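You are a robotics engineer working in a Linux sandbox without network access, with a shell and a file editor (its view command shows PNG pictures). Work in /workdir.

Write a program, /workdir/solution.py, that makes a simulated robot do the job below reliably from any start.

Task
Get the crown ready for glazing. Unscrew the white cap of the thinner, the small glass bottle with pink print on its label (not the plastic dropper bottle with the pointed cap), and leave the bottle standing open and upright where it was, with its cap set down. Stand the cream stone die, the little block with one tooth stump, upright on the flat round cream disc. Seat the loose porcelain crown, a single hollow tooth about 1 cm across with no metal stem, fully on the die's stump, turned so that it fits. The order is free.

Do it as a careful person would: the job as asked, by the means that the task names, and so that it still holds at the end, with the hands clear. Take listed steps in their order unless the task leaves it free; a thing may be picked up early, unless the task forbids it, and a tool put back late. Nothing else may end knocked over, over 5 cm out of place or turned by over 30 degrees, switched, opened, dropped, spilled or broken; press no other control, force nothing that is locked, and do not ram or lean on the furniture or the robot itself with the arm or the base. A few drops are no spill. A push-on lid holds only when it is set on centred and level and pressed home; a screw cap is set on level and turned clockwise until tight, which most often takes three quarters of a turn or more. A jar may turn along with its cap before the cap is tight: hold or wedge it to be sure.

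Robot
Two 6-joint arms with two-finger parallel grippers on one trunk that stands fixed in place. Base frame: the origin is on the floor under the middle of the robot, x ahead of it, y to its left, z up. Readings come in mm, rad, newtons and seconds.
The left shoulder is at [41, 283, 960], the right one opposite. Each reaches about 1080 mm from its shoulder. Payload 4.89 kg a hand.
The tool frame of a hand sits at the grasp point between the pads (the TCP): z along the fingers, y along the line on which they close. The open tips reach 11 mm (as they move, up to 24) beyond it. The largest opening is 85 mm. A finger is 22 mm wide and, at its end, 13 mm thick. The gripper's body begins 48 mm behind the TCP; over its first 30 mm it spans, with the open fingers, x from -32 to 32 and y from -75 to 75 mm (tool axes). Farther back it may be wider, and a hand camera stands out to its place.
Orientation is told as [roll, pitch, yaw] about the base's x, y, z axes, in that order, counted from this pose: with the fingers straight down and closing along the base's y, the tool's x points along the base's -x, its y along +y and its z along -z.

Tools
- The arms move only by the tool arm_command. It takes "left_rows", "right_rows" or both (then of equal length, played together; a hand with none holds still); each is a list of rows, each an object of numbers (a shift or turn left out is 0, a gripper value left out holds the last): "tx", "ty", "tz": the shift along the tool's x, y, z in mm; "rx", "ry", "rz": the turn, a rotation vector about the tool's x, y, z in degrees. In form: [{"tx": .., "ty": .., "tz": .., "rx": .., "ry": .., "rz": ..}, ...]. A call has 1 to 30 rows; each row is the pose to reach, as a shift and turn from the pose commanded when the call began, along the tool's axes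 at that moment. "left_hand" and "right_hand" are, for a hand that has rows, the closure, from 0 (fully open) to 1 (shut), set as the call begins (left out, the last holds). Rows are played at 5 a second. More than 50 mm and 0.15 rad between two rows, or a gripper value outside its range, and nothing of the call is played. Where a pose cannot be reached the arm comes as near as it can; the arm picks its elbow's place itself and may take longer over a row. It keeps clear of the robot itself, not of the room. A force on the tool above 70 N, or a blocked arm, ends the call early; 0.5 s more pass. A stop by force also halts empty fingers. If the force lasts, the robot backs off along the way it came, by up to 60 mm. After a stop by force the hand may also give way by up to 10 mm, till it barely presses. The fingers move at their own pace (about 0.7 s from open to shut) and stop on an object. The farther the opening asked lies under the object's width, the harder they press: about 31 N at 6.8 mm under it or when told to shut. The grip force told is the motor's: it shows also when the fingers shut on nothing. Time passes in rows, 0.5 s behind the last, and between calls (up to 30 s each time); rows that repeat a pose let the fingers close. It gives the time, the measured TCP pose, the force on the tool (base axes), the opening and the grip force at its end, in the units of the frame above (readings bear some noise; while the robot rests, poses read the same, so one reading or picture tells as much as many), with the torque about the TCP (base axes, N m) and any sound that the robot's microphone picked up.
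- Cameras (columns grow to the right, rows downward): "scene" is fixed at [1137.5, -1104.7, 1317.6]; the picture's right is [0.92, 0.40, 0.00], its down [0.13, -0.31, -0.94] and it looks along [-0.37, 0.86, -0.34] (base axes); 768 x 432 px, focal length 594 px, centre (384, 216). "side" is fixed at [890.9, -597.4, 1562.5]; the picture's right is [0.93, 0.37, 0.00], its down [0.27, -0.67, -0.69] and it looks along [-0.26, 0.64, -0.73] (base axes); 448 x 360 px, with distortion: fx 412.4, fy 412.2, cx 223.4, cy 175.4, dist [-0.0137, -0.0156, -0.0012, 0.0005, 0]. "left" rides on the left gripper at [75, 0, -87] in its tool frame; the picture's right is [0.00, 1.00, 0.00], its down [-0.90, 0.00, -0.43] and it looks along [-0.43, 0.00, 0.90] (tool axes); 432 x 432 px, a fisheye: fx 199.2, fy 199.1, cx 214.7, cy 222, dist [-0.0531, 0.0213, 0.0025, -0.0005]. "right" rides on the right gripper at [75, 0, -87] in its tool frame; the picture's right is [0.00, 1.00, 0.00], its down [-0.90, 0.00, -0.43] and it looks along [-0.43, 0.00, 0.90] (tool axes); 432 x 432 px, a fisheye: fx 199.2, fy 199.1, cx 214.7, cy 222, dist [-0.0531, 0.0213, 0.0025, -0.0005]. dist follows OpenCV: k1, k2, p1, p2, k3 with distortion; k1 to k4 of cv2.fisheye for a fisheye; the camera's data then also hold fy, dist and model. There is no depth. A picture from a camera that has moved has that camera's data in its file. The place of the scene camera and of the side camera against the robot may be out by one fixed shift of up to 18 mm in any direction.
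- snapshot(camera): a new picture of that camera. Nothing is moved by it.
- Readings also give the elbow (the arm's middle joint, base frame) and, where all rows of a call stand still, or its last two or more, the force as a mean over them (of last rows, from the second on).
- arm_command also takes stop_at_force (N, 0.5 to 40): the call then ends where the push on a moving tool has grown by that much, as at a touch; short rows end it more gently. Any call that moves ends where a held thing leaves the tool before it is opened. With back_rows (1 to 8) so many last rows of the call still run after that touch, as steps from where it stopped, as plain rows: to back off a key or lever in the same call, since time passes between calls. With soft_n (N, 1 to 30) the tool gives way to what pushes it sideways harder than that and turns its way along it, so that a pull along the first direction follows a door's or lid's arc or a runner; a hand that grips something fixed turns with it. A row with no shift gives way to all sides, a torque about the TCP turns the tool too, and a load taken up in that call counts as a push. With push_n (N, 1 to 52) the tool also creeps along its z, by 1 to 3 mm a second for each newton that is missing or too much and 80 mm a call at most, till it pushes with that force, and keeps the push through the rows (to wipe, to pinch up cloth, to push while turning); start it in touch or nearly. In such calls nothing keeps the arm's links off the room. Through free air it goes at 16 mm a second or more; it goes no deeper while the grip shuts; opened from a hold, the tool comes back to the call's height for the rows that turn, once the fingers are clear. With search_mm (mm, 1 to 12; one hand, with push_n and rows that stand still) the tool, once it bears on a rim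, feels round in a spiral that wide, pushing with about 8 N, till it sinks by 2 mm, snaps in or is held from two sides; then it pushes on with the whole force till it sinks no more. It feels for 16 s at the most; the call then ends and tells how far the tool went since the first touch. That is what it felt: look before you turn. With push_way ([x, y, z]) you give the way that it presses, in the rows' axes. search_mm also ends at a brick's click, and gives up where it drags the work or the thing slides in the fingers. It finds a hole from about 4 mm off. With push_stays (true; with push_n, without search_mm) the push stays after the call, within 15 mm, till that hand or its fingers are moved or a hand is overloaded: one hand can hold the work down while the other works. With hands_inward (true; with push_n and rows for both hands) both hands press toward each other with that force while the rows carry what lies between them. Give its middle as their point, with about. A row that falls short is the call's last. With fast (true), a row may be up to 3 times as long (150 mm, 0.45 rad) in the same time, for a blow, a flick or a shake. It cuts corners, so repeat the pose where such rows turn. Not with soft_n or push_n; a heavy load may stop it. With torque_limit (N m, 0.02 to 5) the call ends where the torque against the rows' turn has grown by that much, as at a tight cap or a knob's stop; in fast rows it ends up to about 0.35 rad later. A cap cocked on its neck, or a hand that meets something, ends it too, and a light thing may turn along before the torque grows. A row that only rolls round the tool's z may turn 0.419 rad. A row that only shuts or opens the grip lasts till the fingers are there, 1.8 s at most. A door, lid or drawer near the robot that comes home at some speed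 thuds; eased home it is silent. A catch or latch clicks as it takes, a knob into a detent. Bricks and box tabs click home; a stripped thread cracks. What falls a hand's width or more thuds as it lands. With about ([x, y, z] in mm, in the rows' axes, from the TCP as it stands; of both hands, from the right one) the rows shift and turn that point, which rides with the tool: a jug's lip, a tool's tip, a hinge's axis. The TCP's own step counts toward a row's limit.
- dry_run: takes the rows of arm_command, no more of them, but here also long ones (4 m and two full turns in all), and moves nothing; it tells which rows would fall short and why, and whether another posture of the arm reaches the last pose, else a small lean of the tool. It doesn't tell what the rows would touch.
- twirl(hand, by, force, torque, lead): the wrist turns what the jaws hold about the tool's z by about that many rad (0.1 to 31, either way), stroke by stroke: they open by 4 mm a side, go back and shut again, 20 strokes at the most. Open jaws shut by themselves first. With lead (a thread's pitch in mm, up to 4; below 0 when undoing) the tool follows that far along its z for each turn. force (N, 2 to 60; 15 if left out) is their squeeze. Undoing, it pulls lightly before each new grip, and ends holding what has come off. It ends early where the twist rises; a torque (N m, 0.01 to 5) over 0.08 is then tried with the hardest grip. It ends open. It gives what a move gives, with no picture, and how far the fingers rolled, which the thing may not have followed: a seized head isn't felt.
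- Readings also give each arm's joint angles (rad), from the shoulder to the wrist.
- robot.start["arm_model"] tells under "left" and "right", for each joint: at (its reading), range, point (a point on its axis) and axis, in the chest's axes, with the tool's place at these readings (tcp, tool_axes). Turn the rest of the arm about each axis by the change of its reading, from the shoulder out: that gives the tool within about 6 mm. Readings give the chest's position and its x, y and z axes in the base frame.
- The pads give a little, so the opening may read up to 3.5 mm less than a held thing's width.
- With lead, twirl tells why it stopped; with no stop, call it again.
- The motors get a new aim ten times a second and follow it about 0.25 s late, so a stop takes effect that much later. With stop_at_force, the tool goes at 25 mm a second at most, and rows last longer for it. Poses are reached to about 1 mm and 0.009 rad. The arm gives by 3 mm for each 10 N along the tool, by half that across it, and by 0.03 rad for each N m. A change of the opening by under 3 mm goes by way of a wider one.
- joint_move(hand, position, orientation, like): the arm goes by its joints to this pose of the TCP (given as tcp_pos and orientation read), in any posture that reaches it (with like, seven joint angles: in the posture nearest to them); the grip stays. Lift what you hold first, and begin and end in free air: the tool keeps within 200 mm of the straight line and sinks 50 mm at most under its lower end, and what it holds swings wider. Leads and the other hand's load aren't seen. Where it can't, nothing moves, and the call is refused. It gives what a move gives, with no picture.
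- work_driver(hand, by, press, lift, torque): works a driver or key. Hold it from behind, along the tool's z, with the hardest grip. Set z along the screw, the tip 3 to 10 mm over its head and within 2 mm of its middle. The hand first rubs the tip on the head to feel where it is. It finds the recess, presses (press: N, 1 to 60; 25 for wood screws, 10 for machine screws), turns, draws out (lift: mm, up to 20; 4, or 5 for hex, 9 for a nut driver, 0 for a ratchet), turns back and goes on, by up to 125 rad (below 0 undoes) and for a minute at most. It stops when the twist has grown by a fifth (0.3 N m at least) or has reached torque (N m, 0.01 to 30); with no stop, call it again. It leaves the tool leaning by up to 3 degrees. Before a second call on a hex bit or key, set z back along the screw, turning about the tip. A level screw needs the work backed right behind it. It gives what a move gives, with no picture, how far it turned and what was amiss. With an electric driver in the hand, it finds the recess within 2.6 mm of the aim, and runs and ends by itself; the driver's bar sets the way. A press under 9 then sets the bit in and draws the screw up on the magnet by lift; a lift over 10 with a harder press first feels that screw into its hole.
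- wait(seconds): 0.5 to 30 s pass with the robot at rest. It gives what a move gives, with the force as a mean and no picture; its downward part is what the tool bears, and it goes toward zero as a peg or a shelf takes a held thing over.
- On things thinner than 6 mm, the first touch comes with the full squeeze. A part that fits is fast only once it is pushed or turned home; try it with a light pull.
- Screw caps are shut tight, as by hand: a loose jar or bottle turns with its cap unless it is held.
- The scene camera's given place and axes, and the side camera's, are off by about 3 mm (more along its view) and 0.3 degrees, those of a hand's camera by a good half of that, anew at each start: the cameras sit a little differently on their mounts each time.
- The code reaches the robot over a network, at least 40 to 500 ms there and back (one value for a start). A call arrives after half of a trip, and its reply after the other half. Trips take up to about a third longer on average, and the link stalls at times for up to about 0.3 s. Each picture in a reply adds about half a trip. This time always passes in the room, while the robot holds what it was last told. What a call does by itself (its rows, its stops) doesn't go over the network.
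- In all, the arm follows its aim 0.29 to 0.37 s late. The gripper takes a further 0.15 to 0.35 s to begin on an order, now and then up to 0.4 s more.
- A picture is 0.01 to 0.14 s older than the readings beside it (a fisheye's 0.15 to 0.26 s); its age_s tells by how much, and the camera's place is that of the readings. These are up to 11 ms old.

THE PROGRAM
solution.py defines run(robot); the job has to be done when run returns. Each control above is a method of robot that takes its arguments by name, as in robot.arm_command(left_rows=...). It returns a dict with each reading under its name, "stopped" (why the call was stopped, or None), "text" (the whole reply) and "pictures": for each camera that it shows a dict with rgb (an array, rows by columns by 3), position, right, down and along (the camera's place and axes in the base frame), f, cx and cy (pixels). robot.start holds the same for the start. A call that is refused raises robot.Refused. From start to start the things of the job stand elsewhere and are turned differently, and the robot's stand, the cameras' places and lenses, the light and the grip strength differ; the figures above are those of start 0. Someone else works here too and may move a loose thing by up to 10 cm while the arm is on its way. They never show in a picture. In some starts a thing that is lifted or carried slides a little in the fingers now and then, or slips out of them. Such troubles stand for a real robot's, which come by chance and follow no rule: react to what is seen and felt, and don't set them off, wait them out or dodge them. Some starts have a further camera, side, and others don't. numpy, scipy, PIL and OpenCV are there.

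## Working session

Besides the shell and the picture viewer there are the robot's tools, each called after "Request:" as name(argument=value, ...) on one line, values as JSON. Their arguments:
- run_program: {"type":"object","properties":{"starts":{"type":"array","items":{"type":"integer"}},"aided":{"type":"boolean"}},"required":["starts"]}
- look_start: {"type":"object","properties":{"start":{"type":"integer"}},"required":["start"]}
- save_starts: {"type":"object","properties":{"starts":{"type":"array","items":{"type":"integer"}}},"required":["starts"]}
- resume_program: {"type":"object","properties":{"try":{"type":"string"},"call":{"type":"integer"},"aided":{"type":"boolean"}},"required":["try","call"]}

Start 0 reads:
time_s: 0.0
left_tcp_pos: [514.5, 222.5, 1100.0]
left_orientation: [0.0, 0.0, 0.002]
left_wrist_force: [0.0, 0.9, -0.6]
left_ft_torque: [0.03, 0.0, 0.02]
left_grip_width: 85.1
left_grip_force: 0.1
left_joint angles: [0.136, -0.03, 0.0, 1.709, 1.681, 1.571, 0.136]
left_elbow: [44.7, 415.7, 1383.8]
right_tcp_pos: [560.6, -314.5, 1055.9]
right_orientation: [0.0, 0.0, 0.0]
right_wrist_force: [0.3, -1.0, 0.4]
right_ft_torque: [0.01, 0.01, 0.02]
right_grip_width: 85.2
right_grip_force: 0.0
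right_joint angles: [-0.058, 0.026, 0.0, 1.768, 1.794, 1.571, -0.058]
right_elbow: [70.8, -415.1, 1383.2]
chest position: [0.3, -0.0, 960.0]
chest axes: [[1.0, 0.0004, 0.0], [-0.0004, 1.0, 0.0], [0.0, 0.0, 1.0]]
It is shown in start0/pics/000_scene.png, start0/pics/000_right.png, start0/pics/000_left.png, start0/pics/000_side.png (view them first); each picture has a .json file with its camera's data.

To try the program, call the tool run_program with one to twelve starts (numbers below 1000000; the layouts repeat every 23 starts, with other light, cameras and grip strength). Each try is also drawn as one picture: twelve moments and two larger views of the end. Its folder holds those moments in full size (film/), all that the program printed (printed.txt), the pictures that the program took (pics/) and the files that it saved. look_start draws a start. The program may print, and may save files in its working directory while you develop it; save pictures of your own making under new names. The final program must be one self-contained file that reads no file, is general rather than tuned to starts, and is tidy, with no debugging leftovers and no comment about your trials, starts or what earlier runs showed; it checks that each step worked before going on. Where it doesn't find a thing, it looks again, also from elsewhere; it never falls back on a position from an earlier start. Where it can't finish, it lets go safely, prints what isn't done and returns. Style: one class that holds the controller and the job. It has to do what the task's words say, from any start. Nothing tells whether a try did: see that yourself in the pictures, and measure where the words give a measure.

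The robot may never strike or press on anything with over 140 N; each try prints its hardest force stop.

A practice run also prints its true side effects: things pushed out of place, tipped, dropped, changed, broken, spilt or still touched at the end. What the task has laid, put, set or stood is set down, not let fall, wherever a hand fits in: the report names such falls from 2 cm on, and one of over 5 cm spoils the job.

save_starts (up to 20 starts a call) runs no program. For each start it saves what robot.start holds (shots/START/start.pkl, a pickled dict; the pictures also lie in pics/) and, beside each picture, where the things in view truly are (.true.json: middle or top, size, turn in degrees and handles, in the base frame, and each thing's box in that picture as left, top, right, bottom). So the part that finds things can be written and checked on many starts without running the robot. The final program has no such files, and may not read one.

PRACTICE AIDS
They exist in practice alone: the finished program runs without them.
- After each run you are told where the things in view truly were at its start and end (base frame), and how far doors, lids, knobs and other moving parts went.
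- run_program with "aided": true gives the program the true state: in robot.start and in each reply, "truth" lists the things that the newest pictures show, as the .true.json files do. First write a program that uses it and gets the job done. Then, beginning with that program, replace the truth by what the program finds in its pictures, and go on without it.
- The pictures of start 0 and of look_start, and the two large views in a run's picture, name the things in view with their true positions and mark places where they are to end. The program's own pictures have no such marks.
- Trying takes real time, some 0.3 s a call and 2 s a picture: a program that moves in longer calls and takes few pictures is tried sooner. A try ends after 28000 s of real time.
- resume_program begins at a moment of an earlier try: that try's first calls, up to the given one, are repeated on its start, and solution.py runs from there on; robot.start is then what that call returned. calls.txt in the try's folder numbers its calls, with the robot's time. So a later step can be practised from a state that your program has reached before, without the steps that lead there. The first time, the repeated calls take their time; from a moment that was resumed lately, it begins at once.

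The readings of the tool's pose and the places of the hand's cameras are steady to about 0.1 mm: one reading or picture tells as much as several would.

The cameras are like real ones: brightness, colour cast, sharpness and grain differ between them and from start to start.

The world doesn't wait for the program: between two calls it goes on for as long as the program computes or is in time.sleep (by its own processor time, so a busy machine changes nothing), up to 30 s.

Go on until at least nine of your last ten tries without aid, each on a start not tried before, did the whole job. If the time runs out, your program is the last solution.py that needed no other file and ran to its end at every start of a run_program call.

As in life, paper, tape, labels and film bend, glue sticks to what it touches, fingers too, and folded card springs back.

```bash
cd /workdir; ls -laR . | head -50; cat start0/pics/*.json; nproc; free -g; python3 -c "import cv2, numpy, scipy; print(cv2.__version__, numpy.__version__, scipy.__version__)"; pip list 2>/dev/null
```

```text
.:
total 16
drwxr-xr-x  4 agent agent 4096 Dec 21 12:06 .
drwxr-xr-x 22 root  root  4096 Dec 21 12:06 ..
drwxr-xr-x  2 agent agent 4096 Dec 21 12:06 pics
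drwxr-xr-x  3 agent agent 4096 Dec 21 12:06 start0

./pics:
total 8
drwxr-xr-x 2 agent agent 4096 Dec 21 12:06 .
drwxr-xr-x 4 agent agent 4096 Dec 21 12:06 ..

./start0:
total 12
drwxr-xr-x 3 agent agent 4096 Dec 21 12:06 .
drwxr-xr-x 4 agent agent 4096 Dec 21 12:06 ..
drwxr-xr-x 2 agent agent 4096 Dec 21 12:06 pics

./start0/pics:
total 1196
drwxr-xr-x 2 agent agent   4096 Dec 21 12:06 .
drwxr-xr-x 3 agent agent   4096 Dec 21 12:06 ..
-rw-r--r-- 1 agent agent    266 Jan  1  1970 000_left.json
-rw-r--r-- 1 agent agent 248026 Jan  1  1970 000_left.png
-rw-r--r-- 1 agent agent    267 Jan  1  1970 000_right.json
-rw-r--r-- 1 agent agent 232112 Jan  1  1970 000_right.png
-rw-r--r-- 1 agent agent    197 Jan  1  1970 000_scene.json
-rw-r--r-- 1 agent agent 459088 Jan  1  1970 000_scene.png
-rw-r--r-- 1 agent agent    275 Jan  1  1970 000_side.json
-rw-r--r-- 1 agent agent 252597 Jan  1  1970 000_side.png
{"position": [439.5, 223.4, 1187.2], "right": [-0.0017, 1.0, 0.0006], "down": [0.9028, 0.0013, 0.43], "along": [0.43, 0.0013, -0.9028], "f": 199.2, "cx": 214.7, "cy": 222.0, "fy": 199.1, "dist": [-0.0531, 0.0213, 0.0025, -0.0005], "model": "fisheye", "age_s": 0.192}{"position": [485.2, -314.6, 1143.5], "right": [-0.0013, 1.0, 0.0011], "down": [0.9028, 0.0007, 0.43], "along": [0.43, 0.0016, -0.9028], "f": 199.2, "cx": 214.7, "cy": 222.0, "fy": 199.1, "dist": [-0.0531, 0.0213, 0.0025, -0.0005], "model": "fisheye", "age_s": 0.189}{"position": [1137.5, -1104.7, 1317.6], "right": [0.9181, 0.3963, 0.0], "down": [0.1338, -0.3099, -0.9413], "along": [-0.373, 0.8642, -0.3376], "f": 593.5, "cx": 384.0, "cy": 216.0, "age_s": 0.031}{"position": [890.9, -597.4, 1562.5], "right": [0.9275, 0.3737, 0.0], "down": [0.2713, -0.6733, -0.6878], "along": [-0.2571, 0.638, -0.7259], "f": 412.4, "cx":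 223.4, "cy": 175.4, "fy": 412.2, "dist": [-0.0137, -0.0156, -0.0012, 0.0005, 0], "model": "radial", "age_s": 0.043}2
               total        used        free      shared  buff/cache   available
Mem:               3           0           3           0           0           3
Swap:              0           0           0
4.12.0 2.3.5 1.16.1
```

View /workdir/start0/pics/000_scene.png

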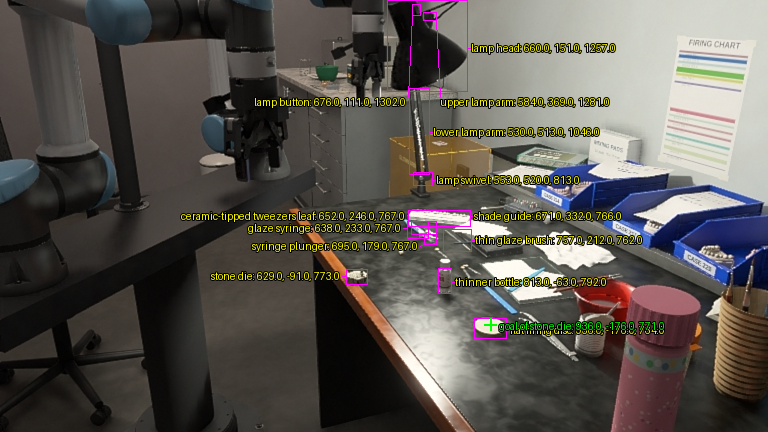

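View /workdir/start0/pics/000_right.png

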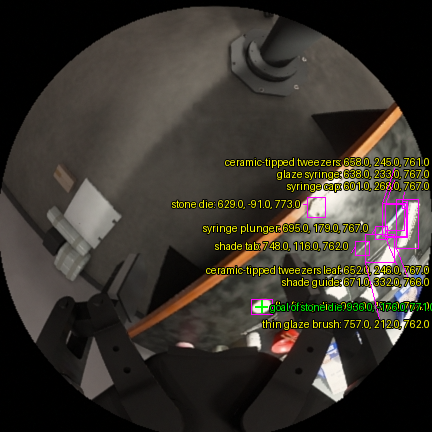

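View /workdir/start0/pics/000_left.png

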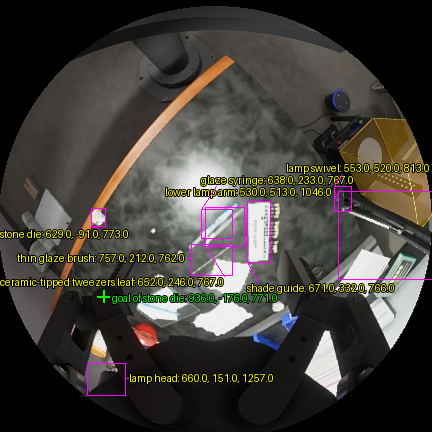

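View /workdir/start0/pics/000_side.png

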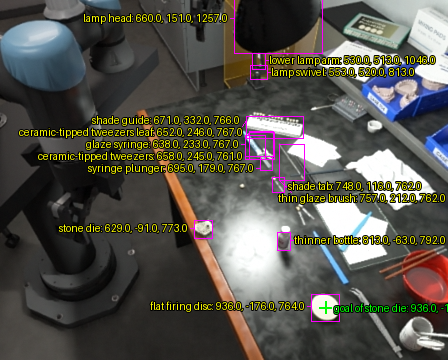

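Request:
save_starts(starts=[0,1,2,3,4,5,6,7,8,9,10,11,12,13,14,15,16,17,18,19])

```text
shots/0: start.pkl, pics/000_scene.true.json, pics/000_right.true.json, pics/000_left.true.json, pics/000_side.true.json
shots/1: start.pkl, pics/000_scene.true.json, pics/000_right.true.json, pics/000_left.true.json, pics/000_side.true.json
shots/2: start.pkl, pics/000_scene.true.json, pics/000_right.true.json, pics/000_left.true.json, pics/000_side.true.json
shots/3: start.pkl, pics/000_scene.true.json, pics/000_right.true.json, pics/000_left.true.json, pics/000_side.true.json
shots/4: start.pkl, pics/000_scene.true.json, pics/000_right.true.json, pics/000_left.true.json, pics/000_side.true.json
shots/5: start.pkl, pics/000_scene.true.json, pics/000_right.true.json, pics/000_left.true.json, pics/000_side.true.json
shots/6: start.pkl, pics/000_scene.true.json, pics/000_right.true.json, pics/000_left.true.json, pics/000_side.true.json
shots/7: start.pkl, pics/000_scene.true.json, pics/000_right.true.json, pics/000_left.true.json, pics/000_side.true.json
shots/8: start.pkl, pics/000_scene.true.json, pics/000_right.true.json, pics/000_left.true.json, pics/000_side.true.json
shots/9: start.pkl, pics/000_scene.true.json, pics/000_right.true.json, pics/000_left.true.json, pics/000_side.true.json
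shots/10: start.pkl, pics/000_scene.true.json, pics/000_right.true.json, pics/000_left.true.json, pics/000_side.true.json
shots/11: start.pkl, pics/000_scene.true.json, pics/000_right.true.json, pics/000_left.true.json, pics/000_side.true.json
shots/12: start.pkl, pics/000_scene.true.json, pics/000_right.true.json, pics/000_left.true.json, pics/000_side.true.json
shots/13: start.pkl, pics/000_scene.true.json, pics/000_right.true.json, pics/000_left.true.json, pics/000_side.true.json
shots/14: start.pkl, pics/000_scene.true.json, pics/000_right.true.json, pics/000_left.true.json, pics/000_side.true.json
shots/15: start.pkl, pics/000_scene.true.json, pics/000_right.true.json, pics/000_left.true.json, pics/000_side.true.json
shots/16: start.pkl, pics/000_scene.true.json, pics/000_right.true.json, pics/000_left.true.json, pics/000_side.true.json
shots/17: start.pkl, pics/000_scene.true.json, pics/000_right.true.json, pics/000_left.true.json, pics/000_side.true.json
shots/18: start.pkl, pics/000_scene.true.json, pics/000_right.true.json, pics/000_left.true.json, pics/000_side.true.json
shots/19: start.pkl, pics/000_scene.true.json, pics/000_right.true.json, pics/000_left.true.json, pics/000_side.true.json
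```

Request:
save_starts(starts=[20,21,22,23,24,25,26,27,28,29,30,31,32,33,34,35,36,37,38,39])

```text
shots/20: start.pkl, pics/000_scene.true.json, pics/000_right.true.json, pics/000_left.true.json, pics/000_side.true.json
shots/21: start.pkl, pics/000_scene.true.json, pics/000_right.true.json, pics/000_left.true.json, pics/000_side.true.json
shots/22: start.pkl, pics/000_scene.true.json, pics/000_right.true.json, pics/000_left.true.json, pics/000_side.true.json
shots/23: start.pkl, pics/000_scene.true.json, pics/000_right.true.json, pics/000_left.true.json, pics/000_side.true.json
shots/24: start.pkl, pics/000_scene.true.json, pics/000_right.true.json, pics/000_left.true.json, pics/000_side.true.json
shots/25: start.pkl, pics/000_scene.true.json, pics/000_right.true.json, pics/000_left.true.json, pics/000_side.true.json
shots/26: start.pkl, pics/000_scene.true.json, pics/000_right.true.json, pics/000_left.true.json, pics/000_side.true.json
shots/27: start.pkl, pics/000_scene.true.json, pics/000_right.true.json, pics/000_left.true.json, pics/000_side.true.json
shots/28: start.pkl, pics/000_scene.true.json, pics/000_right.true.json, pics/000_left.true.json, pics/000_side.true.json
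shots/29: start.pkl, pics/000_scene.true.json, pics/000_right.true.json, pics/000_left.true.json, pics/000_side.true.json
shots/30: start.pkl, pics/000_scene.true.json, pics/000_right.true.json, pics/000_left.true.json, pics/000_side.true.json
shots/31: start.pkl, pics/000_scene.true.json, pics/000_right.true.json, pics/000_left.true.json, pics/000_side.true.json
shots/32: start.pkl, pics/000_scene.true.json, pics/000_right.true.json, pics/000_left.true.json, pics/000_side.true.json
shots/33: start.pkl, pics/000_scene.true.json, pics/000_right.true.json, pics/000_left.true.json, pics/000_side.true.json
shots/34: start.pkl, pics/000_scene.true.json, pics/000_right.true.json, pics/000_left.true.json, pics/000_side.true.json
shots/35: start.pkl, pics/000_scene.true.json, pics/000_right.true.json, pics/000_left.true.json, pics/000_side.true.json
shots/36: start.pkl, pics/000_scene.true.json, pics/000_right.true.json, pics/000_left.true.json, pics/000_side.true.json
shots/37: start.pkl, pics/000_scene.true.json, pics/000_right.true.json, pics/000_left.true.json, pics/000_side.true.json
shots/38: start.pkl, pics/000_scene.true.json, pics/000_right.true.json, pics/000_left.true.json, pics/000_side.true.json
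shots/39: start.pkl, pics/000_scene.true.json, pics/000_right.true.json, pics/000_left.true.json, pics/000_side.true.json
```

```bash
cd /workdir; ls -R shots/0; cat shots/0/pics/000_scene.true.json; echo; python3 -c "
import pickle
s=pickle.load(open('shots/0/start.pkl','rb'))
for k,v in s.items():
    if k=='pictures':
        for c,p in v.items(): print(c,{a:(b if a!='rgb' else b.shape) for a,b in p.items()})
    else: print(k,repr(v))
"
```

```text
shots/0:
pics
start.pkl

shots/0/pics:
000_left.json
000_left.png
000_left.true.json
000_right.json
000_right.png
000_right.true.json
000_scene.json
000_scene.png
000_scene.true.json
000_side.json
000_side.png
000_side.true.json
{"time_s": 0.0, "things": [{"name": "thinner bottle", "centre": [813.0, -63.0, 792.0], "size": [25.0, 25.0, 64.0], "yaw": -45.0, "tilt": 0, "foot_top_z": [760.0, 824.0], "box": [438, 268, 451, 293]}, {"name": "stone die", "centre": [629.0, -91.0, 773.0], "size": [43.0, 38.0, 25.0], "yaw": -129.0, "tilt": 0, "foot_top_z": [760.0, 785.0], "box": [346, 269, 367, 284]}, {"name": "flat firing disc", "centre": [936.0, -176.0, 764.0], "size": [56.0, 56.0, 8.0], "yaw": -27.0, "tilt": 0, "foot_top_z": [760.0, 768.0], "box": [474, 318, 506, 338]}, {"name": "lamp head", "centre": [660.0, 151.0, 1257.0], "handles": [[649.0, 129.0, 1287.0]], "moves": "turns", "axis": [-0.85, -0.52, 0.0], "pivot": [655.0, 229.0, 1273.0], "now": -0.0, "shut_open": [0.0, 35.0], "box": [387, 0, 467, 91]}, {"name": "upper lamp arm", "centre": [584.0, 369.0, 1281.0], "handles": [[631.0, 310.0, 1288.0]], "moves": "turns", "axis": [-0.85, -0.52, 0.0], "pivot": [503.0, 507.0, 1281.0], "now": -0.0, "shut_open": [0.0, 45.0], "box": [423, 12, 436, 20]}, {"name": "lamp button", "centre": [676.0, 111.0, 1302.0], "handles": [[679.0, 110.0,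 1303.0]], "moves": "slides", "axis": [-0.91, 0.4, -0.13], "now": -0.0, "shut_open": [0.0, 3.0], "box": [412, 4, 420, 15]}, {"name": "lower lamp arm", "centre": [530.0, 513.0, 1046.0], "moves": "turns", "axis": [-0.25, 0.97, 0.0], "pivot": [552.0, 519.0, 820.0], "now": -0.0, "shut_open": [0.0, 25.0], "box": [409, 88, 429, 174]}, {"name": "syringe cap", "centre": [601.0, 268.0, 767.0], "size": [17.0, 7.0, 8.0], "yaw": 137.0, "tilt": 0, "foot_top_z": [763.0, 771.0]}, {"name": "glaze syringe", "centre": [638.0, 233.0, 767.0], "size": [101.0, 24.0, 14.0], "yaw": 137.0, "tilt": 0, "foot_top_z": [760.0, 774.0], "box": [407, 221, 428, 238]}, {"name": "ceramic-tipped tweezers leaf", "centre": [652.0, 246.0, 767.0], "moves": "turns", "axis": [-0.71, -0.71, 0.0], "pivot": [610.0, 288.0, 762.0], "now": 4.5, "shut_open": [0.0, 4.0], "box": [411, 221, 436, 234]}, {"name": "ceramic-tipped tweezers", "centre": [658.0, 245.0, 761.0], "size": [135.0, 17.0, 1.0], "yaw": -45.0, "tilt": 0, "foot_top_z": [760.0, 761.0]}, {"name": "syringe plunger", "centre": [695.0, 179.0, 767.0], "handles": [[712.0, 162.0, 767.0]], "moves": "slides", "axis": [-0.73, 0.69, 0.0], "now": -0.0, "shut_open": [0.0, 45.0], "box": [424, 234, 436, 244]}, {"name": "shade guide", "centre": [671.0, 332.0, 766.0], "size": [162.0, 50.0, 13.0], "yaw": 6.0, "tilt": 0, "foot_top_z": [760.0, 773.0], "box": [408, 210, 470, 226]}, {"name": "thin glaze brush", "centre": [757.0, 212.0, 762.0], "size": [150.0, 4.0, 4.0], "yaw": -47.0, "tilt": 0, "foot_top_z": [760.0, 764.0], "box": [443, 229, 471, 251]}, {"name": "lamp swivel", "centre": [553.0, 520.0, 813.0], "moves": "turns", "axis": [0.0, 0.0, 1.0], "pivot": [552.0, 519.0, 800.0], "now": -0.0, "shut_open": [0.0, 100.0], "box": [413, 172, 432, 185]}, {"name": "shade tab", "centre":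 [748.0, 116.0, 762.0], "size": [7.0, 56.0, 4.0], "yaw": 46.0, "tilt": 0, "foot_top_z": [760.0, 764.0]}]}
stopped None
text 'time_s: 0.0\nleft_tcp_pos: [514.5, 222.5, 1100.0]\nleft_orientation: [0.0, 0.0, 0.002]\nleft_wrist_force: [0.0, 0.9, -0.6]\nleft_ft_torque: [0.03, 0.0, 0.02]\nleft_grip_width: 85.1\nleft_grip_force: 0.1\nleft_joint angles: [0.136, -0.03, 0.0, 1.709, 1.681, 1.571, 0.136]\nleft_elbow: [44.7, 415.7, 1383.8]\nright_tcp_pos: [560.6, -314.5, 1055.9]\nright_orientation: [0.0, 0.0, 0.0]\nright_wrist_force: [0.3, -1.0, 0.4]\nright_ft_torque: [0.01, 0.01, 0.02]\nright_grip_width: 85.2\nright_grip_force: 0.0\nright_joint angles: [-0.058, 0.026, 0.0, 1.768, 1.794, 1.571, -0.058]\nright_elbow: [70.8, -415.1, 1383.2]\nchest position: [0.3, -0.0, 960.0]\nchest axes: [[1.0, 0.0004, 0.0], [-0.0004, 1.0, 0.0], [0.0, 0.0, 1.0]]'
time_s 0.0
left_tcp_pos [514.5, 222.5, 1100.0]
left_orientation [0.0, 0.0, 0.002]
left_wrist_force [0.0, 0.9, -0.6]
left_ft_torque [0.03, 0.0, 0.02]
left_grip_width 85.1
left_grip_force 0.1
left_joint angles [0.136, -0.03, 0.0, 1.709, 1.681, 1.571, 0.136]
left_elbow [44.7, 415.7, 1383.8]
right_tcp_pos [560.6, -314.5, 1055.9]
right_orientation [0.0, 0.0, 0.0]
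right_wrist_force [0.3, -1.0, 0.4]
right_ft_torque [0.01, 0.01, 0.02]
right_grip_width 85.2
right_grip_force 0.0
right_joint angles [-0.058, 0.026, 0.0, 1.768, 1.794, 1.571, -0.058]
right_elbow [70.8, -415.1, 1383.2]
chest position [0.3, -0.0, 960.0]
chest axes [[1.0, 0.0004, 0.0], [-0.0004, 1.0, 0.0], [0.0, 0.0, 1.0]]
scene {'position': array([ 1137.5, -1104.7,  1317.6]), 'right': array([0.9181, 0.3963, 0.    ]), 'down': array([ 0.1338, -0.3099, -0.9413]), 'along': array([-0.373 ,  0.8642, -0.3376]), 'f': 593.5, 'cx': 384.0, 'cy': 216.0, 'age_s': 0.031, 'rgb': (432, 768, 3)}
right {'position': array([ 485.2, -314.6, 1143.5]), 'right': array([-0.0013,  1.    ,  0.0011]), 'down': array([9.028e-01, 7.000e-04, 4.300e-01]), 'along': array([ 0.43  ,  0.0016, -0.9028]), 'f': 199.2, 'cx': 214.7, 'cy': 222.0, 'fy': 199.1, 'dist': array([-0.0531,  0.0213,  0.0025, -0.0005]), 'model': 'fisheye', 'age_s': 0.189, 'rgb': (432, 432, 3)}
left {'position': array([ 439.5,  223.4, 1187.2]), 'right': array([-1.7e-03,  1.0e+00,  6.0e-04]), 'down': array([0.9028, 0.0013, 0.43  ]), 'along': array([ 0.43  ,  0.0013, -0.9028]), 'f': 199.2, 'cx': 214.7, 'cy': 222.0, 'fy': 199.1, 'dist': array([-0.0531,  0.0213,  0.0025, -0.0005]), 'model': 'fisheye', 'age_s': 0.192, 'rgb': (432, 432, 3)}
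side {'position': array([ 890.9, -597.4, 1562.5]), 'right': array([0.9275, 0.3737, 0.    ]), 'down': array([ 0.2713, -0.6733, -0.6878]), 'along': array([-0.2571,  0.638 , -0.7259]), 'f': 412.4, 'cx': 223.4, 'cy': 175.4, 'fy': 412.2, 'dist': array([-0.0137, -0.0156, -0.0012,  0.0005,  0.    ]), 'model': 'radial', 'age_s': 0.043, 'rgb': (360, 448, 3)}
arm_model {'left': {'at': [0.13614, -0.02967, 0.0, 1.70955, 1.68005, 1.57045, 0.13683], 'range': [[-2.96706, 2.96706], [-1.65806, 1.95477], [0.0, 0.0], [0.03491, 2.86234], [-1.15192, 4.76475], [-2.96706, 2.96706], [-3.05433, 3.05433]], 'point': [[60.0, 420.0, 0.0], [41.3, 283.3, 0.0], [41.3, 283.3, 0.0], [46.6, 414.8, 424.8], [432.6, 361.9, 382.1], [415.4, 236.1, 382.1], [514.5, 222.4, 282.2]], 'axis': [[0.0, 0.0, -1.0], [0.1357, 0.9907, 0.0], [0.0, 0.0, 0.0], [0.1357, 0.9907, 0.0], [-0.1357, -0.9907, 0.0], [0.9907, -0.1357, 0.0002], [-0.0002, 0.0004, 1.0]], 'slides': [False, False, False, False, False, False, False], 'tcp': [514.5, 222.4, 140.1], 'tool_axes': [[-1.0, -0.0007, -0.0002], [-0.0007, 1.0, -0.0004], [0.0002, -0.0004, -1.0]]}, 'right': {'at': [-0.05777, 0.0267, 0.0, 1.76749, 1.7942, 1.57062, -0.05812], 'range': [[-2.96706, 2.96706], [-1.65806, 1.95477], [0.0, 0.0], [0.03491, 2.86234], [-1.15192, 4.76475], [-2.96706, 2.96706], [-3.05433, 3.05433]], 'point': [[60.0, -420.0, 0.0], [68.0, -282.2, 0.0], [68.0, -282.2, 0.0], [71.7, -413.7, 424.8], [453.3, -435.7, 338.0], [460.7, -308.9, 338.0], [560.5, -314.7, 238.0]], 'axis': [[0.0, 0.0, 1.0], [0.0577, 0.9983, 0.0], [0.0, 0.0, 0.0], [0.0577, 0.9983, 0.0], [-0.0577, -0.9983, 0.0], [-0.9983, 0.0577, -0.0001], [0.0001, 0.0002, -1.0]], 'slides': [False, False, False, False, False, False, False], 'tcp': [560.5, -314.7, 96.0], 'tool_axes': [[-1.0, -0.0004, -0.0001], [-0.0004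, 1.0, 0.0002], [0.0001, 0.0002, -1.0]]}}
```

```bash
cd /workdir; python3 -c "
import json,glob,pickle
import numpy as np
names=set()
for i in range(40):
    T={}
    for f in glob.glob(f'shots/{i}/pics/*.true.json'):
        for t in json.load(open(f))['things']: T[t['name']]=t
    names|=set(T)
    s=pickle.load(open(f'shots/{i}/start.pkl','rb'))
    print(i,list(s['pictures']),s['left_tcp_pos'],s['right_tcp_pos'],s['chest position'], s['pictures']['scene']['position'])
    for n in T:
        if any(k in n for k in ['thinner','die','disc','crown','lamp head']): print('    ',n,T[n]['centre'],T[n].get('size'),T[n].get('yaw'),T[n].get('tilt'),T[n].get('foot_top_z'))
print(names)
"
```

```text
0 ['scene', 'right', 'left', 'side'] [514.5, 222.5, 1100.0] [560.6, -314.5, 1055.9] [0.3, -0.0, 960.0] [ 1137.5 -1104.7  1317.6]
     thinner bottle [813.0, -63.0, 792.0] [25.0, 25.0, 64.0] -45.0 0 [760.0, 824.0]
     stone die [629.0, -91.0, 773.0] [43.0, 38.0, 25.0] -129.0 0 [760.0, 785.0]
     flat firing disc [936.0, -176.0, 764.0] [56.0, 56.0, 8.0] -27.0 0 [760.0, 768.0]
     lamp head [660.0, 151.0, 1257.0] None None None None
1 ['scene', 'right', 'left', 'side'] [529.0, 184.5, 1102.8] [559.2, -265.9, 1102.1] [-0.1, 0.1, 960.1] [1121.3  496.9 1175.4]
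     thinner bottle [884.0, -64.0, 792.0] [25.0, 25.0, 64.0] -45.0 0 [760.0, 824.0]
     stone die [579.0, 86.0, 773.0] [43.0, 38.0, 25.0] -41.0 0 [760.0, 785.0]
     flat firing disc [784.0, -159.0, 764.0] [56.0, 56.0, 8.0] 37.0 0 [760.0, 768.0]
     lamp head [730.0, 151.0, 1257.0] None None None None
     porcelain crown [735.0, 71.0, 765.0] [10.0, 10.0, 10.0] -45.0 0 [760.0, 770.0]
2 ['scene', 'right', 'left', 'side'] [513.0, 225.9, 1077.3] [631.2, -209.4, 1016.6] [0.1, 0.1, 960.1] [ 893.1  770.  1135.5]
     thinner bottle [884.0, 7.0, 792.0] [25.0, 25.0, 64.0] -45.0 0 [760.0, 824.0]
     stone die [646.0, 228.0, 773.0] [43.0, 38.0, 25.0] -177.0 0 [760.0, 785.0]
     flat firing disc [909.0, -129.0, 764.0] [56.0, 56.0, 8.0] -66.0 0 [760.0, 768.0]
     lamp head [730.0, 221.0, 1257.0] None None None None
     porcelain crown [735.0, 141.0, 765.0] [10.0, 10.0, 10.0] -45.0 0 [760.0, 770.0]
3 ['scene', 'right', 'left', 'side'] [585.9, 275.8, 1058.3] [516.8, -217.0, 1107.6] [0.0, -0.1, 959.9] [1206.3 -400.  1226.1]
     thinner bottle [884.0, 7.0, 792.0] [25.0, 25.0, 64.0] -45.0 0 [760.0, 824.0]
     stone die [700.0, -16.0, 773.0] [43.0, 38.0, 25.0] -178.0 0 [760.0, 785.0]
     flat firing disc [820.0, -101.0, 764.0] [56.0, 56.0, 8.0] 8.0 0 [760.0, 768.0]
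     lamp head [730.0, 221.0, 1257.0] None None None None
     porcelain crown [735.0, 141.0, 765.0] [10.0, 10.0, 10.0] -45.0 0 [760.0, 770.0]
4 ['scene', 'right', 'left', 'side'] [520.5, 207.9, 1071.5] [623.6, -241.1, 1101.6] [0.1, -0.1, 960.1] [1428.7  -74.  1135.2]
     thinner bottle [813.0, 7.0, 792.0] [25.0, 25.0, 64.0] -45.0 0 [760.0, 824.0]
     stone die [777.0, 46.0, 773.0] [43.0, 38.0, 25.0] -148.0 0 [760.0, 785.0]
     flat firing disc [859.0, -234.0, 764.0] [56.0, 56.0, 8.0] 112.0 0 [760.0, 768.0]
     lamp head [660.0, 222.0, 1257.0] None None None None
     porcelain crown [665.0, 142.0, 765.0] [10.0, 10.0, 10.0] -45.0 0 [760.0, 770.0]
5 ['scene', 'right', 'left', 'side'] [513.6, 223.6, 1046.1] [538.9, -154.9, 1059.9] [-0.1, -0.0, 959.9] [1013.7  655.2 1200.6]
     thinner bottle [849.0, 42.0, 792.0] [25.0, 25.0, 64.0] -45.0 0 [760.0, 824.0]
     stone die [774.0, 146.0, 773.0] [43.0, 38.0, 25.0] 38.0 0 [760.0, 785.0]
     flat firing disc [918.0, -146.0, 764.0] [56.0, 56.0, 8.0] -21.0 0 [760.0, 768.0]
     lamp head [695.0, 257.0, 1257.0] None None None None
     porcelain crown [700.0, 177.0, 765.0] [10.0, 10.0, 10.0] -45.0 0 [760.0, 770.0]
6 ['scene', 'right', 'left', 'side'] [520.5, 207.7, 1085.6] [654.3, -385.6, 1024.8] [-0.2, -0.0, 960.0] [1271.2  257.9 1125.9]
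     thinner bottle [813.0, -63.0, 792.0] [25.0, 25.0, 64.0] -45.0 0 [760.0, 824.0]
     stone die [786.0, -133.0, 773.0] [43.0, 38.0, 25.0] -139.0 0 [760.0, 785.0]
     flat firing disc [810.0, -212.0, 764.0] [56.0, 56.0, 8.0] 17.0 0 [760.0, 768.0]
     lamp head [660.0, 151.0, 1257.0] None None None None
7 ['scene', 'right', 'left', 'side'] [491.5, 269.1, 1090.6] [575.3, -149.7, 1069.1] [0.0, -0.0, 959.9] [ 923.3  767.5 1144.9]
     thinner bottle [849.0, 42.0, 792.0] [25.0, 25.0, 64.0] -45.0 0 [760.0, 824.0]
     stone die [568.0, 190.0, 773.0] [43.0, 38.0, 25.0] -116.0 0 [760.0, 785.0]
     flat firing disc [888.0, -173.0, 764.0] [56.0, 56.0, 8.0] 35.0 0 [760.0, 768.0]
     lamp head [695.0, 257.0, 1257.0] None None None None
     porcelain crown [700.0, 177.0, 765.0] [10.0, 10.0, 10.0] -45.0 0 [760.0, 770.0]
8 ['scene', 'right', 'left', 'side'] [529.9, 183.1, 1063.7] [543.4, -340.1, 1072.8] [0.1, 0.0, 960.0] [1268.7  333.6 1073.2]
     thinner bottle [884.0, -63.0, 792.0] [25.0, 25.0, 64.0] -45.0 0 [760.0, 824.0]
     stone die [736.0, -73.0, 773.0] [43.0, 38.0, 25.0] -28.0 0 [760.0, 785.0]
     flat firing disc [883.0, -154.0, 764.0] [56.0, 56.0, 8.0] -52.0 0 [760.0, 768.0]
     lamp head [730.0, 151.0, 1257.0] None None None None
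     porcelain crown [735.0, 71.0, 765.0] [10.0, 10.0, 10.0] -45.0 0 [760.0, 770.0]
9 ['scene', 'right', 'left', 'side'] [546.7, 123.4, 1084.7] [656.2, -369.1, 1086.7] [0.1, -0.0, 959.9] [1132.7 -680.9 1216.3]
     thinner bottle [849.0, -99.0, 792.0] [25.0, 25.0, 64.0] -45.0 0 [760.0, 824.0]
     stone die [533.0, -7.0, 773.0] [43.0, 38.0, 25.0] -141.0 0 [760.0, 785.0]
     flat firing disc [850.0, -301.0, 764.0] [56.0, 56.0, 8.0] 94.0 0 [760.0, 768.0]
     lamp head [695.0, 115.0, 1257.0] None None None None
     porcelain crown [700.0, 35.0, 765.0] [10.0, 10.0, 10.0] -45.0 0 [760.0, 770.0]
10 ['scene', 'right', 'left', 'side'] [518.9, 211.4, 1022.4] [673.8, -313.0, 1061.9] [0.1, 0.1, 960.0] [1283.5 -569.5 1057.1]
     thinner bottle [884.0, 7.0, 792.0] [25.0, 25.0, 64.0] -45.0 0 [760.0, 824.0]
     stone die [766.0, -15.0, 773.0] [43.0, 38.0, 25.0] 37.0 0 [760.0, 785.0]
     flat firing disc [920.0, -194.0, 764.0] [56.0, 56.0, 8.0] -95.0 0 [760.0, 768.0]
     lamp head [730.0, 221.0, 1257.0] None None None None
     porcelain crown [735.0, 141.0, 765.0] [10.0, 10.0, 10.0] -45.0 0 [760.0, 770.0]
11 ['scene', 'right', 'left', 'side'] [527.0, 190.3, 1053.8] [518.4, -302.2, 1092.6] [0.1, 0.1, 959.9] [1152.5  522.6 1091.7]
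     thinner bottle [813.0, -63.0, 792.0] [25.0, 25.0, 64.0] -45.0 0 [760.0, 824.0]
     stone die [583.0, 16.0, 773.0] [43.0, 38.0, 25.0] 98.0 0 [760.0, 785.0]
     flat firing disc [953.0, -285.0, 764.0] [56.0, 56.0, 8.0] -106.0 0 [760.0, 768.0]
     lamp head [660.0, 151.0, 1257.0] None None None None
     porcelain crown [665.0, 71.0, 765.0] [10.0, 10.0, 10.0] -45.0 0 [760.0, 770.0]
12 ['scene', 'right', 'left', 'side'] [500.6, 252.2, 1017.9] [617.3, -264.6, 1013.6] [0.0, -0.1, 959.8] [ 928.8 -616.6 1074.8]
     thinner bottle [813.0, -64.0, 792.0] [25.0, 25.0, 64.0] -45.0 0 [760.0, 824.0]
     stone die [610.0, 189.0, 773.0] [43.0, 38.0, 25.0] -49.0 0 [760.0, 785.0]
     flat firing disc [747.0, -104.0, 764.0] [56.0, 56.0, 8.0] 27.0 0 [760.0, 768.0]
     lamp head [660.0, 151.0, 1257.0] None None None None
13 ['scene', 'right', 'left', 'side'] [527.1, 191.1, 1064.1] [662.8, -436.0, 1040.3] [-0.1, 0.1, 960.0] [1194.3  434.2 1225.7]
     thinner bottle [813.0, -63.0, 792.0] [25.0, 25.0, 64.0] -45.0 0 [760.0, 824.0]
     stone die [795.0, -125.0, 773.0] [43.0, 38.0, 25.0] -77.0 0 [760.0, 785.0]
     flat firing disc [948.0, -339.0, 764.0] [56.0, 56.0, 8.0] 58.0 0 [760.0, 768.0]
     lamp head [660.0, 151.0, 1257.0] None None None None
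     porcelain crown [665.0, 71.0, 765.0] [10.0, 10.0, 10.0] -45.0 0 [760.0, 770.0]
14 ['scene', 'right', 'left', 'side'] [534.5, 168.5, 1020.7] [531.5, -177.8, 1011.1] [0.1, 0.0, 960.1] [1225.7  252.4 1234. ]
     thinner bottle [849.0, -28.0, 792.0] [25.0, 25.0, 64.0] -45.0 0 [760.0, 824.0]
     stone die [635.0, -7.0, 773.0] [43.0, 38.0, 25.0] -32.0 0 [760.0, 785.0]
     flat firing disc [730.0, -107.0, 764.0] [56.0, 56.0, 8.0] -14.0 0 [760.0, 768.0]
     lamp head [695.0, 186.0, 1257.0] None None None None
     porcelain crown [700.0, 106.0, 765.0] [10.0, 10.0, 10.0] -45.0 0 [760.0, 770.0]
15 ['scene', 'right', 'left', 'side'] [543.3, 137.9, 1085.7] [702.1, -376.0, 1049.3] [0.0, -0.2, 959.7] [1280.5  355.2 1058.7]
     thinner bottle [813.0, -64.0, 792.0] [25.0, 25.0, 64.0] -45.0 0 [760.0, 824.0]
     stone die [703.0, -48.0, 773.0] [43.0, 38.0, 25.0] -31.0 0 [760.0, 785.0]
     flat firing disc [867.0, -270.0, 764.0] [56.0, 56.0, 8.0] -47.0 0 [760.0, 768.0]
     lamp head [660.0, 151.0, 1257.0] None None None None
     porcelain crown [665.0, 71.0, 765.0] [10.0, 10.0, 10.0] -45.0 0 [760.0, 770.0]
16 ['scene', 'right', 'left', 'side'] [584.6, 243.5, 1035.9] [542.6, -263.1, 1098.0] [0.0, -0.1, 960.1] [1786.2    9.1 1104.9]
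     thinner bottle [884.0, -64.0, 792.0] [25.0, 25.0, 64.0] -45.0 0 [760.0, 824.0]
     stone die [717.0, -2.0, 773.0] [43.0, 38.0, 25.0] 45.0 0 [760.0, 785.0]
     flat firing disc [916.0, -178.0, 764.0] [56.0, 56.0, 8.0] 30.0 0 [760.0, 768.0]
     lamp head [730.0, 151.0, 1257.0] None None None None
     porcelain crown [735.0, 71.0, 765.0] [10.0, 10.0, 10.0] -45.0 0 [760.0, 770.0]
17 ['scene', 'right', 'left', 'side'] [516.0, 218.1, 1064.8] [657.8, -200.8, 1047.2] [0.1, -0.1, 960.1] [1635.1 -537.8 1277.9]
     thinner bottle [849.0, -28.0, 792.0] [25.0, 25.0, 64.0] -45.0 0 [760.0, 824.0]
     stone die [569.0, 159.0, 773.0] [43.0, 38.0, 25.0] 84.0 0 [760.0, 785.0]
     flat firing disc [912.0, -155.0, 764.0] [56.0, 56.0, 8.0] 154.0 0 [760.0, 768.0]
     lamp head [695.0, 186.0, 1257.0] None None None None
     porcelain crown [700.0, 106.0, 765.0] [10.0, 10.0, 10.0] -45.0 0 [760.0, 770.0]
18 ['scene', 'right', 'left', 'side'] [441.8, 172.2, 1017.7] [506.6, -239.8, 1081.7] [-0.0, -0.0, 959.9] [ 939.8 -736.1 1163.9]
     thinner bottle [778.0, -28.0, 792.0] [25.0, 25.0, 64.0] -45.0 0 [760.0, 824.0]
     stone die [661.0, -66.0, 773.0] [43.0, 38.0, 25.0] -127.0 0 [760.0, 785.0]
     flat firing disc [812.0, -198.0, 764.0] [56.0, 56.0, 8.0] -80.0 0 [760.0, 768.0]
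     lamp head [624.0, 186.0, 1257.0] None None None None
     porcelain crown [629.0, 106.0, 765.0] [10.0, 10.0, 10.0] -45.0 0 [760.0, 770.0]
19 ['scene', 'right', 'left', 'side'] [570.8, 269.3, 1015.5] [697.4, -359.0, 1061.0] [0.1, -0.0, 960.1] [  67.4 -543.1 1113.4]
     thinner bottle [849.0, -28.0, 792.0] [25.0, 25.0, 64.0] -45.0 0 [760.0, 824.0]
     stone die [666.0, -56.0, 773.0] [43.0, 38.0, 25.0] 68.0 0 [760.0, 785.0]
     flat firing disc [775.0, -55.0, 764.0] [56.0, 56.0, 8.0] 42.0 0 [760.0, 768.0]
     lamp head [695.0, 186.0, 1257.0] None None None None
     porcelain crown [700.0, 106.0, 765.0] [10.0, 10.0, 10.0] -45.0 0 [760.0, 770.0]
20 ['scene', 'right', 'left', 'side'] [522.0, 204.0, 1001.7] [668.3, -208.2, 1045.5] [0.2, -0.1, 959.9] [1308.5  -46.4 1236.5]
     thinner bottle [884.0, 7.0, 792.0] [25.0, 25.0, 64.0] -45.0 0 [760.0, 824.0]
     stone die [643.0, 121.0, 773.0] [43.0, 38.0, 25.0] -49.0 0 [760.0, 785.0]
     flat firing disc [759.0, -11.0, 764.0] [56.0, 56.0, 8.0] 93.0 0 [760.0, 768.0]
     porcelain crown [735.0, 142.0, 765.0] [10.0, 10.0, 10.0] -45.0 0 [760.0, 770.0]
     lamp head [730.0, 222.0, 1257.0] None None None None
21 ['scene', 'right', 'left', 'side'] [541.7, 144.0, 1037.6] [688.1, -382.6, 1075.4] [-0.1, 0.1, 960.0] [1153.   466.6 1059.6]
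     thinner bottle [884.0, -64.0, 792.0] [25.0, 25.0, 64.0] -45.0 0 [760.0, 824.0]
     stone die [745.0, 17.0, 773.0] [43.0, 38.0, 25.0] 69.0 0 [760.0, 785.0]
     flat firing disc [844.0, -238.0, 764.0] [56.0, 56.0, 8.0] 88.0 0 [760.0, 768.0]
     lamp head [730.0, 151.0, 1257.0] None None None None
     porcelain crown [735.0, 71.0, 765.0] [10.0, 10.0, 10.0] -45.0 0 [760.0, 770.0]
22 ['scene', 'right', 'left', 'side'] [493.4, 266.2, 1032.3] [546.9, -123.1, 1079.4] [-0.1, 0.3, 959.9] [1269.6  559.5 1087.2]
     thinner bottle [849.0, 42.0, 792.0] [25.0, 25.0, 64.0] -45.0 0 [760.0, 824.0]
     stone die [584.0, 282.0, 773.0] [43.0, 38.0, 25.0] 141.0 0 [760.0, 785.0]
     flat firing disc [875.0, -182.0, 764.0] [56.0, 56.0, 8.0] -60.0 0 [760.0, 768.0]
     lamp head [695.0, 257.0, 1257.0] None None None None
     porcelain crown [700.0, 177.0, 765.0] [10.0, 10.0, 10.0] -45.0 0 [760.0, 770.0]
23 ['scene', 'right', 'left', 'side'] [512.7, 226.5, 1030.8] [567.5, -325.1, 1077.7] [0.0, -0.1, 960.0] [1147.6 -734.4 1113.8]
     thinner bottle [813.0, -63.0, 792.0] [25.0, 25.0, 64.0] -45.0 0 [760.0, 824.0]
     stone die [629.0, -91.0, 773.0] [43.0, 38.0, 25.0] -129.0 0 [760.0, 785.0]
     flat firing disc [936.0, -176.0, 764.0] [56.0, 56.0, 8.0] -27.0 0 [760.0, 768.0]
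     lamp head [660.0, 151.0, 1257.0] None None None None
     porcelain crown [665.0, 71.0, 765.0] [10.0, 10.0, 10.0] -45.0 0 [760.0, 770.0]
24 ['scene', 'right', 'left', 'side'] [567.1, 263.9, 1014.6] [638.8, -312.2, 1025.3] [-0.1, -0.1, 960.0] [1277.4  302.1 1130.3]
     thinner bottle [884.0, -63.0, 792.0] [25.0, 25.0, 64.0] -45.0 0 [760.0, 824.0]
     stone die [579.0, 86.0, 773.0] [43.0, 38.0, 25.0] -41.0 0 [760.0, 785.0]
     flat firing disc [784.0, -159.0, 764.0] [56.0, 56.0, 8.0] 37.0 0 [760.0, 768.0]
     lamp head [730.0, 151.0, 1257.0] None None None None
25 ['scene', 'right', 'left', 'side'] [509.6, 233.5, 1045.1] [682.1, -304.7, 1007.6] [-0.1, 0.1, 959.9] [1219.4  535.5 1178.2]
     thinner bottle [884.0, 7.0, 792.0] [25.0, 25.0, 64.0] -45.0 0 [760.0, 824.0]
     stone die [646.0, 228.0, 773.0] [43.0, 38.0, 25.0] -177.0 0 [760.0, 785.0]
     flat firing disc [909.0, -129.0, 764.0] [56.0, 56.0, 8.0] -66.0 0 [760.0, 768.0]
     lamp head [730.0, 222.0, 1257.0] None None None None
     porcelain crown [735.0, 142.0, 765.0] [10.0, 10.0, 10.0] -45.0 0 [760.0, 770.0]
26 ['scene', 'right', 'left', 'side'] [495.1, 262.4, 1109.1] [670.1, -314.7, 1021.8] [0.1, 0.0, 960.0] [1290.1  321.7 1167.1]
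     thinner bottle [884.0, 7.0, 792.0] [25.0, 25.0, 64.0] -45.0 0 [760.0, 824.0]
     stone die [700.0, -16.0, 773.0] [43.0, 38.0, 25.0] -178.0 0 [760.0, 785.0]
     flat firing disc [820.0, -101.0, 764.0] [56.0, 56.0, 8.0] 8.0 0 [760.0, 768.0]
     lamp head [730.0, 222.0, 1257.0] None None None None
     porcelain crown [735.0, 142.0, 765.0] [10.0, 10.0, 10.0] -45.0 0 [760.0, 770.0]
27 ['scene', 'right', 'left', 'side'] [510.2, 232.4, 1085.4] [548.6, -279.5, 1009.7] [0.1, 0.0, 960.0] [1297.9 -936.4 1298.1]
     thinner bottle [813.0, 7.0, 792.0] [25.0, 25.0, 64.0] -45.0 0 [760.0, 824.0]
     stone die [777.0, 46.0, 773.0] [43.0, 38.0, 25.0] -148.0 0 [760.0, 785.0]
     flat firing disc [859.0, -234.0, 764.0] [56.0, 56.0, 8.0] 112.0 0 [760.0, 768.0]
     lamp head [660.0, 221.0, 1257.0] None None None None
     porcelain crown [665.0, 141.0, 765.0] [10.0, 10.0, 10.0] -45.0 0 [760.0, 770.0]
28 ['scene', 'right', 'left', 'side'] [507.6, 237.5, 1096.7] [601.5, -154.7, 1035.7] [0.1, -0.1, 960.0] [1385.7 -326.9 1138.1]
     thinner bottle [849.0, 42.0, 792.0] [25.0, 25.0, 64.0] -45.0 0 [760.0, 824.0]
     stone die [774.0, 146.0, 773.0] [43.0, 38.0, 25.0] 38.0 0 [760.0, 785.0]
     flat firing disc [918.0, -146.0, 764.0] [56.0, 56.0, 8.0] -21.0 0 [760.0, 768.0]
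     lamp head [695.0, 257.0, 1257.0] None None None None
     porcelain crown [700.0, 177.0, 765.0] [10.0, 10.0, 10.0] -45.0 0 [760.0, 770.0]
29 ['scene', 'right', 'left', 'side'] [541.0, 147.4, 1064.0] [667.0, -318.5, 1079.4] [-0.0, 0.1, 960.1] [1208.7 -468.8 1221.1]
     thinner bottle [813.0, -64.0, 792.0] [25.0, 25.0, 64.0] -45.0 0 [760.0, 824.0]
     stone die [786.0, -133.0, 773.0] [43.0, 38.0, 25.0] -139.0 0 [760.0, 785.0]
     flat firing disc [810.0, -212.0, 764.0] [56.0, 56.0, 8.0] 17.0 0 [760.0, 768.0]
     lamp head [660.0, 151.0, 1257.0] None None None None
     porcelain crown [665.0, 71.0, 765.0] [10.0, 10.0, 10.0] -45.0 0 [760.0, 770.0]
30 ['scene', 'right', 'left', 'side'] [476.3, 295.5, 1066.3] [664.7, -271.4, 1039.9] [0.1, -0.1, 960.0] [1401.5  289.1 1075.6]
     thinner bottle [849.0, 43.0, 792.0] [25.0, 25.0, 64.0] -45.0 0 [760.0, 824.0]
     stone die [568.0, 191.0, 773.0] [43.0, 38.0, 25.0] -116.0 0 [760.0, 785.0]
     flat firing disc [888.0, -172.0, 764.0] [56.0, 56.0, 8.0] 35.0 0 [760.0, 768.0]
     lamp head [695.0, 257.0, 1257.0] None None None None
     porcelain crown [700.0, 177.0, 765.0] [10.0, 10.0, 10.0] -45.0 0 [760.0, 770.0]
31 ['scene', 'right', 'left', 'side'] [539.9, 150.8, 1099.5] [589.7, -301.0, 1094.2] [0.1, -0.1, 959.8] [1136.1 -646.6 1131.6]
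     thinner bottle [884.0, -63.0, 792.0] [25.0, 25.0, 64.0] -45.0 0 [760.0, 824.0]
     stone die [736.0, -73.0, 773.0] [43.0, 38.0, 25.0] -28.0 0 [760.0, 785.0]
     flat firing disc [883.0, -154.0, 764.0] [56.0, 56.0, 8.0] -52.0 0 [760.0, 768.0]
     lamp head [730.0, 151.0, 1257.0] None None None None
     porcelain crown [735.0, 71.0, 765.0] [10.0, 10.0, 10.0] -45.0 0 [760.0, 770.0]
32 ['scene', 'right', 'left', 'side'] [526.0, 193.3, 1082.4] [567.2, -389.2, 1066.6] [-0.1, -0.2, 960.0] [1251.4  275.5 1242.8]
     thinner bottle [849.0, -99.0, 792.0] [25.0, 25.0, 64.0] -45.0 0 [760.0, 824.0]
     stone die [533.0, -7.0, 773.0] [43.0, 38.0, 25.0] -140.0 0 [760.0, 785.0]
     flat firing disc [850.0, -301.0, 764.0] [56.0, 56.0, 8.0] 94.0 0 [760.0, 768.0]
     lamp head [695.0, 115.0, 1257.0] None None None None
     porcelain crown [700.0, 36.0, 765.0] [10.0, 10.0, 10.0] -45.0 0 [760.0, 770.0]
33 ['scene', 'right', 'left', 'side'] [577.7, 231.5, 1039.7] [589.1, -250.2, 1008.2] [-0.1, -0.0, 960.2] [1083.4 -713.  1168. ]
     thinner bottle [884.0, 7.0, 792.0] [25.0, 25.0, 64.0] -45.0 0 [760.0, 824.0]
     stone die [766.0, -15.0, 773.0] [43.0, 38.0, 25.0] 37.0 0 [760.0, 785.0]
     flat firing disc [920.0, -194.0, 764.0] [56.0, 56.0, 8.0] -95.0 0 [760.0, 768.0]
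     lamp head [730.0, 221.0, 1257.0] None None None None
     porcelain crown [735.0, 141.0, 765.0] [10.0, 10.0, 10.0] -45.0 0 [760.0, 770.0]
34 ['scene', 'right', 'left', 'side'] [541.1, 146.3, 1031.0] [651.0, -263.5, 1080.9] [-0.0, 0.1, 960.1] [1434.7 -361.4 1219.2]
     thinner bottle [813.0, -63.0, 792.0] [25.0, 25.0, 64.0] -45.0 0 [760.0, 824.0]
     stone die [583.0, 16.0, 773.0] [43.0, 38.0, 25.0] 98.0 0 [760.0, 785.0]
     flat firing disc [953.0, -285.0, 764.0] [56.0, 56.0, 8.0] -106.0 0 [760.0, 768.0]
     lamp head [660.0, 151.0, 1257.0] None None None None
     porcelain crown [665.0, 71.0, 765.0] [10.0, 10.0, 10.0] -45.0 0 [760.0, 770.0]
35 ['scene', 'right', 'left', 'side'] [515.8, 219.7, 1058.0] [608.4, -313.1, 1034.4] [-0.1, -0.0, 960.1] [ 916.1 -641.5 1144. ]
     thinner bottle [813.0, -63.0, 792.0] [25.0, 25.0, 64.0] -45.0 0 [760.0, 824.0]
     stone die [610.0, 189.0, 773.0] [43.0, 38.0, 25.0] -49.0 0 [760.0, 785.0]
     flat firing disc [747.0, -104.0, 764.0] [56.0, 56.0, 8.0] 27.0 0 [760.0, 768.0]
     lamp head [660.0, 151.0, 1257.0] None None None None
     porcelain crown [665.0, 71.0, 765.0] [10.0, 10.0, 10.0] -45.0 0 [760.0, 770.0]
36 ['scene', 'right', 'left', 'side'] [537.8, 158.2, 1096.5] [521.6, -285.2, 1080.5] [0.0, -0.1, 960.0] [1212.9  428.9 1207.2]
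     thinner bottle [813.0, -64.0, 792.0] [25.0, 25.0, 64.0] -45.0 0 [760.0, 824.0]
     stone die [795.0, -125.0, 773.0] [43.0, 38.0, 25.0] -77.0 0 [760.0, 785.0]
     flat firing disc [948.0, -339.0, 764.0] [56.0, 56.0, 8.0] 58.0 0 [760.0, 768.0]
     lamp head [660.0, 151.0, 1257.0] None None None None
     porcelain crown [665.0, 71.0, 765.0] [10.0, 10.0, 10.0] -45.0 0 [760.0, 770.0]
37 ['scene', 'right', 'left', 'side'] [521.5, 205.2, 1092.9] [488.2, -275.4, 1079.1] [0.1, -0.2, 960.1] [1248.3 -361.3 1077.1]
     thinner bottle [849.0, -28.0, 792.0] [25.0, 25.0, 64.0] -45.0 0 [760.0, 824.0]
     stone die [635.0, -7.0, 773.0] [43.0, 38.0, 25.0] -32.0 0 [760.0, 785.0]
     flat firing disc [730.0, -107.0, 764.0] [56.0, 56.0, 8.0] -14.0 0 [760.0, 768.0]
     lamp head [695.0, 186.0, 1257.0] None None None None
     porcelain crown [700.0, 106.0, 765.0] [10.0, 10.0, 10.0] -45.0 0 [760.0, 770.0]
38 ['scene', 'right', 'left', 'side'] [539.1, 154.0, 1039.7] [566.0, -354.7, 1109.1] [-0.1, -0.2, 960.0] [1348.5  -52.1 1255.4]
     thinner bottle [813.0, -63.0, 792.0] [25.0, 25.0, 64.0] -45.0 0 [760.0, 824.0]
     stone die [703.0, -47.0, 773.0] [43.0, 38.0, 25.0] -31.0 0 [760.0, 785.0]
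     flat firing disc [867.0, -270.0, 764.0] [56.0, 56.0, 8.0] -47.0 0 [760.0, 768.0]
     lamp head [660.0, 151.0, 1257.0] None None None None
     porcelain crown [665.0, 71.0, 765.0] [10.0, 10.0, 10.0] -45.0 0 [760.0, 770.0]
39 ['scene', 'right', 'left', 'side'] [518.8, 212.0, 1040.5] [539.0, -282.5, 1106.4] [-0.1, 0.0, 960.0] [1113.9  556.2 1080.3]
     thinner bottle [884.0, -64.0, 792.0] [25.0, 25.0, 64.0] -45.0 0 [760.0, 824.0]
     stone die [717.0, -2.0, 773.0] [43.0, 38.0, 25.0] 45.0 0 [760.0, 785.0]
     flat firing disc [916.0, -178.0, 764.0] [56.0, 56.0, 8.0] 30.0 0 [760.0, 768.0]
     lamp head [730.0, 151.0, 1257.0] None None None None
     porcelain crown [735.0, 71.0, 765.0] [10.0, 10.0, 10.0] -45.0 0 [760.0, 770.0]
{'thin glaze brush', 'stain brush', 'mixing paper', 'thinner bottle', 'ceramic-tipped tweezers leaf', 'lamp swivel', 'flat firing disc', 'lamp button', 'lower lamp arm', 'lamp head', 'lid', 'palette lid', 'porcelain crown', 'syringe cap', 'stone die', 'upper lamp arm', 'ceramic-tipped tweezers', 'syringe plunger', 'glaze syringe', 'shade guide', 'shade tab'}
```

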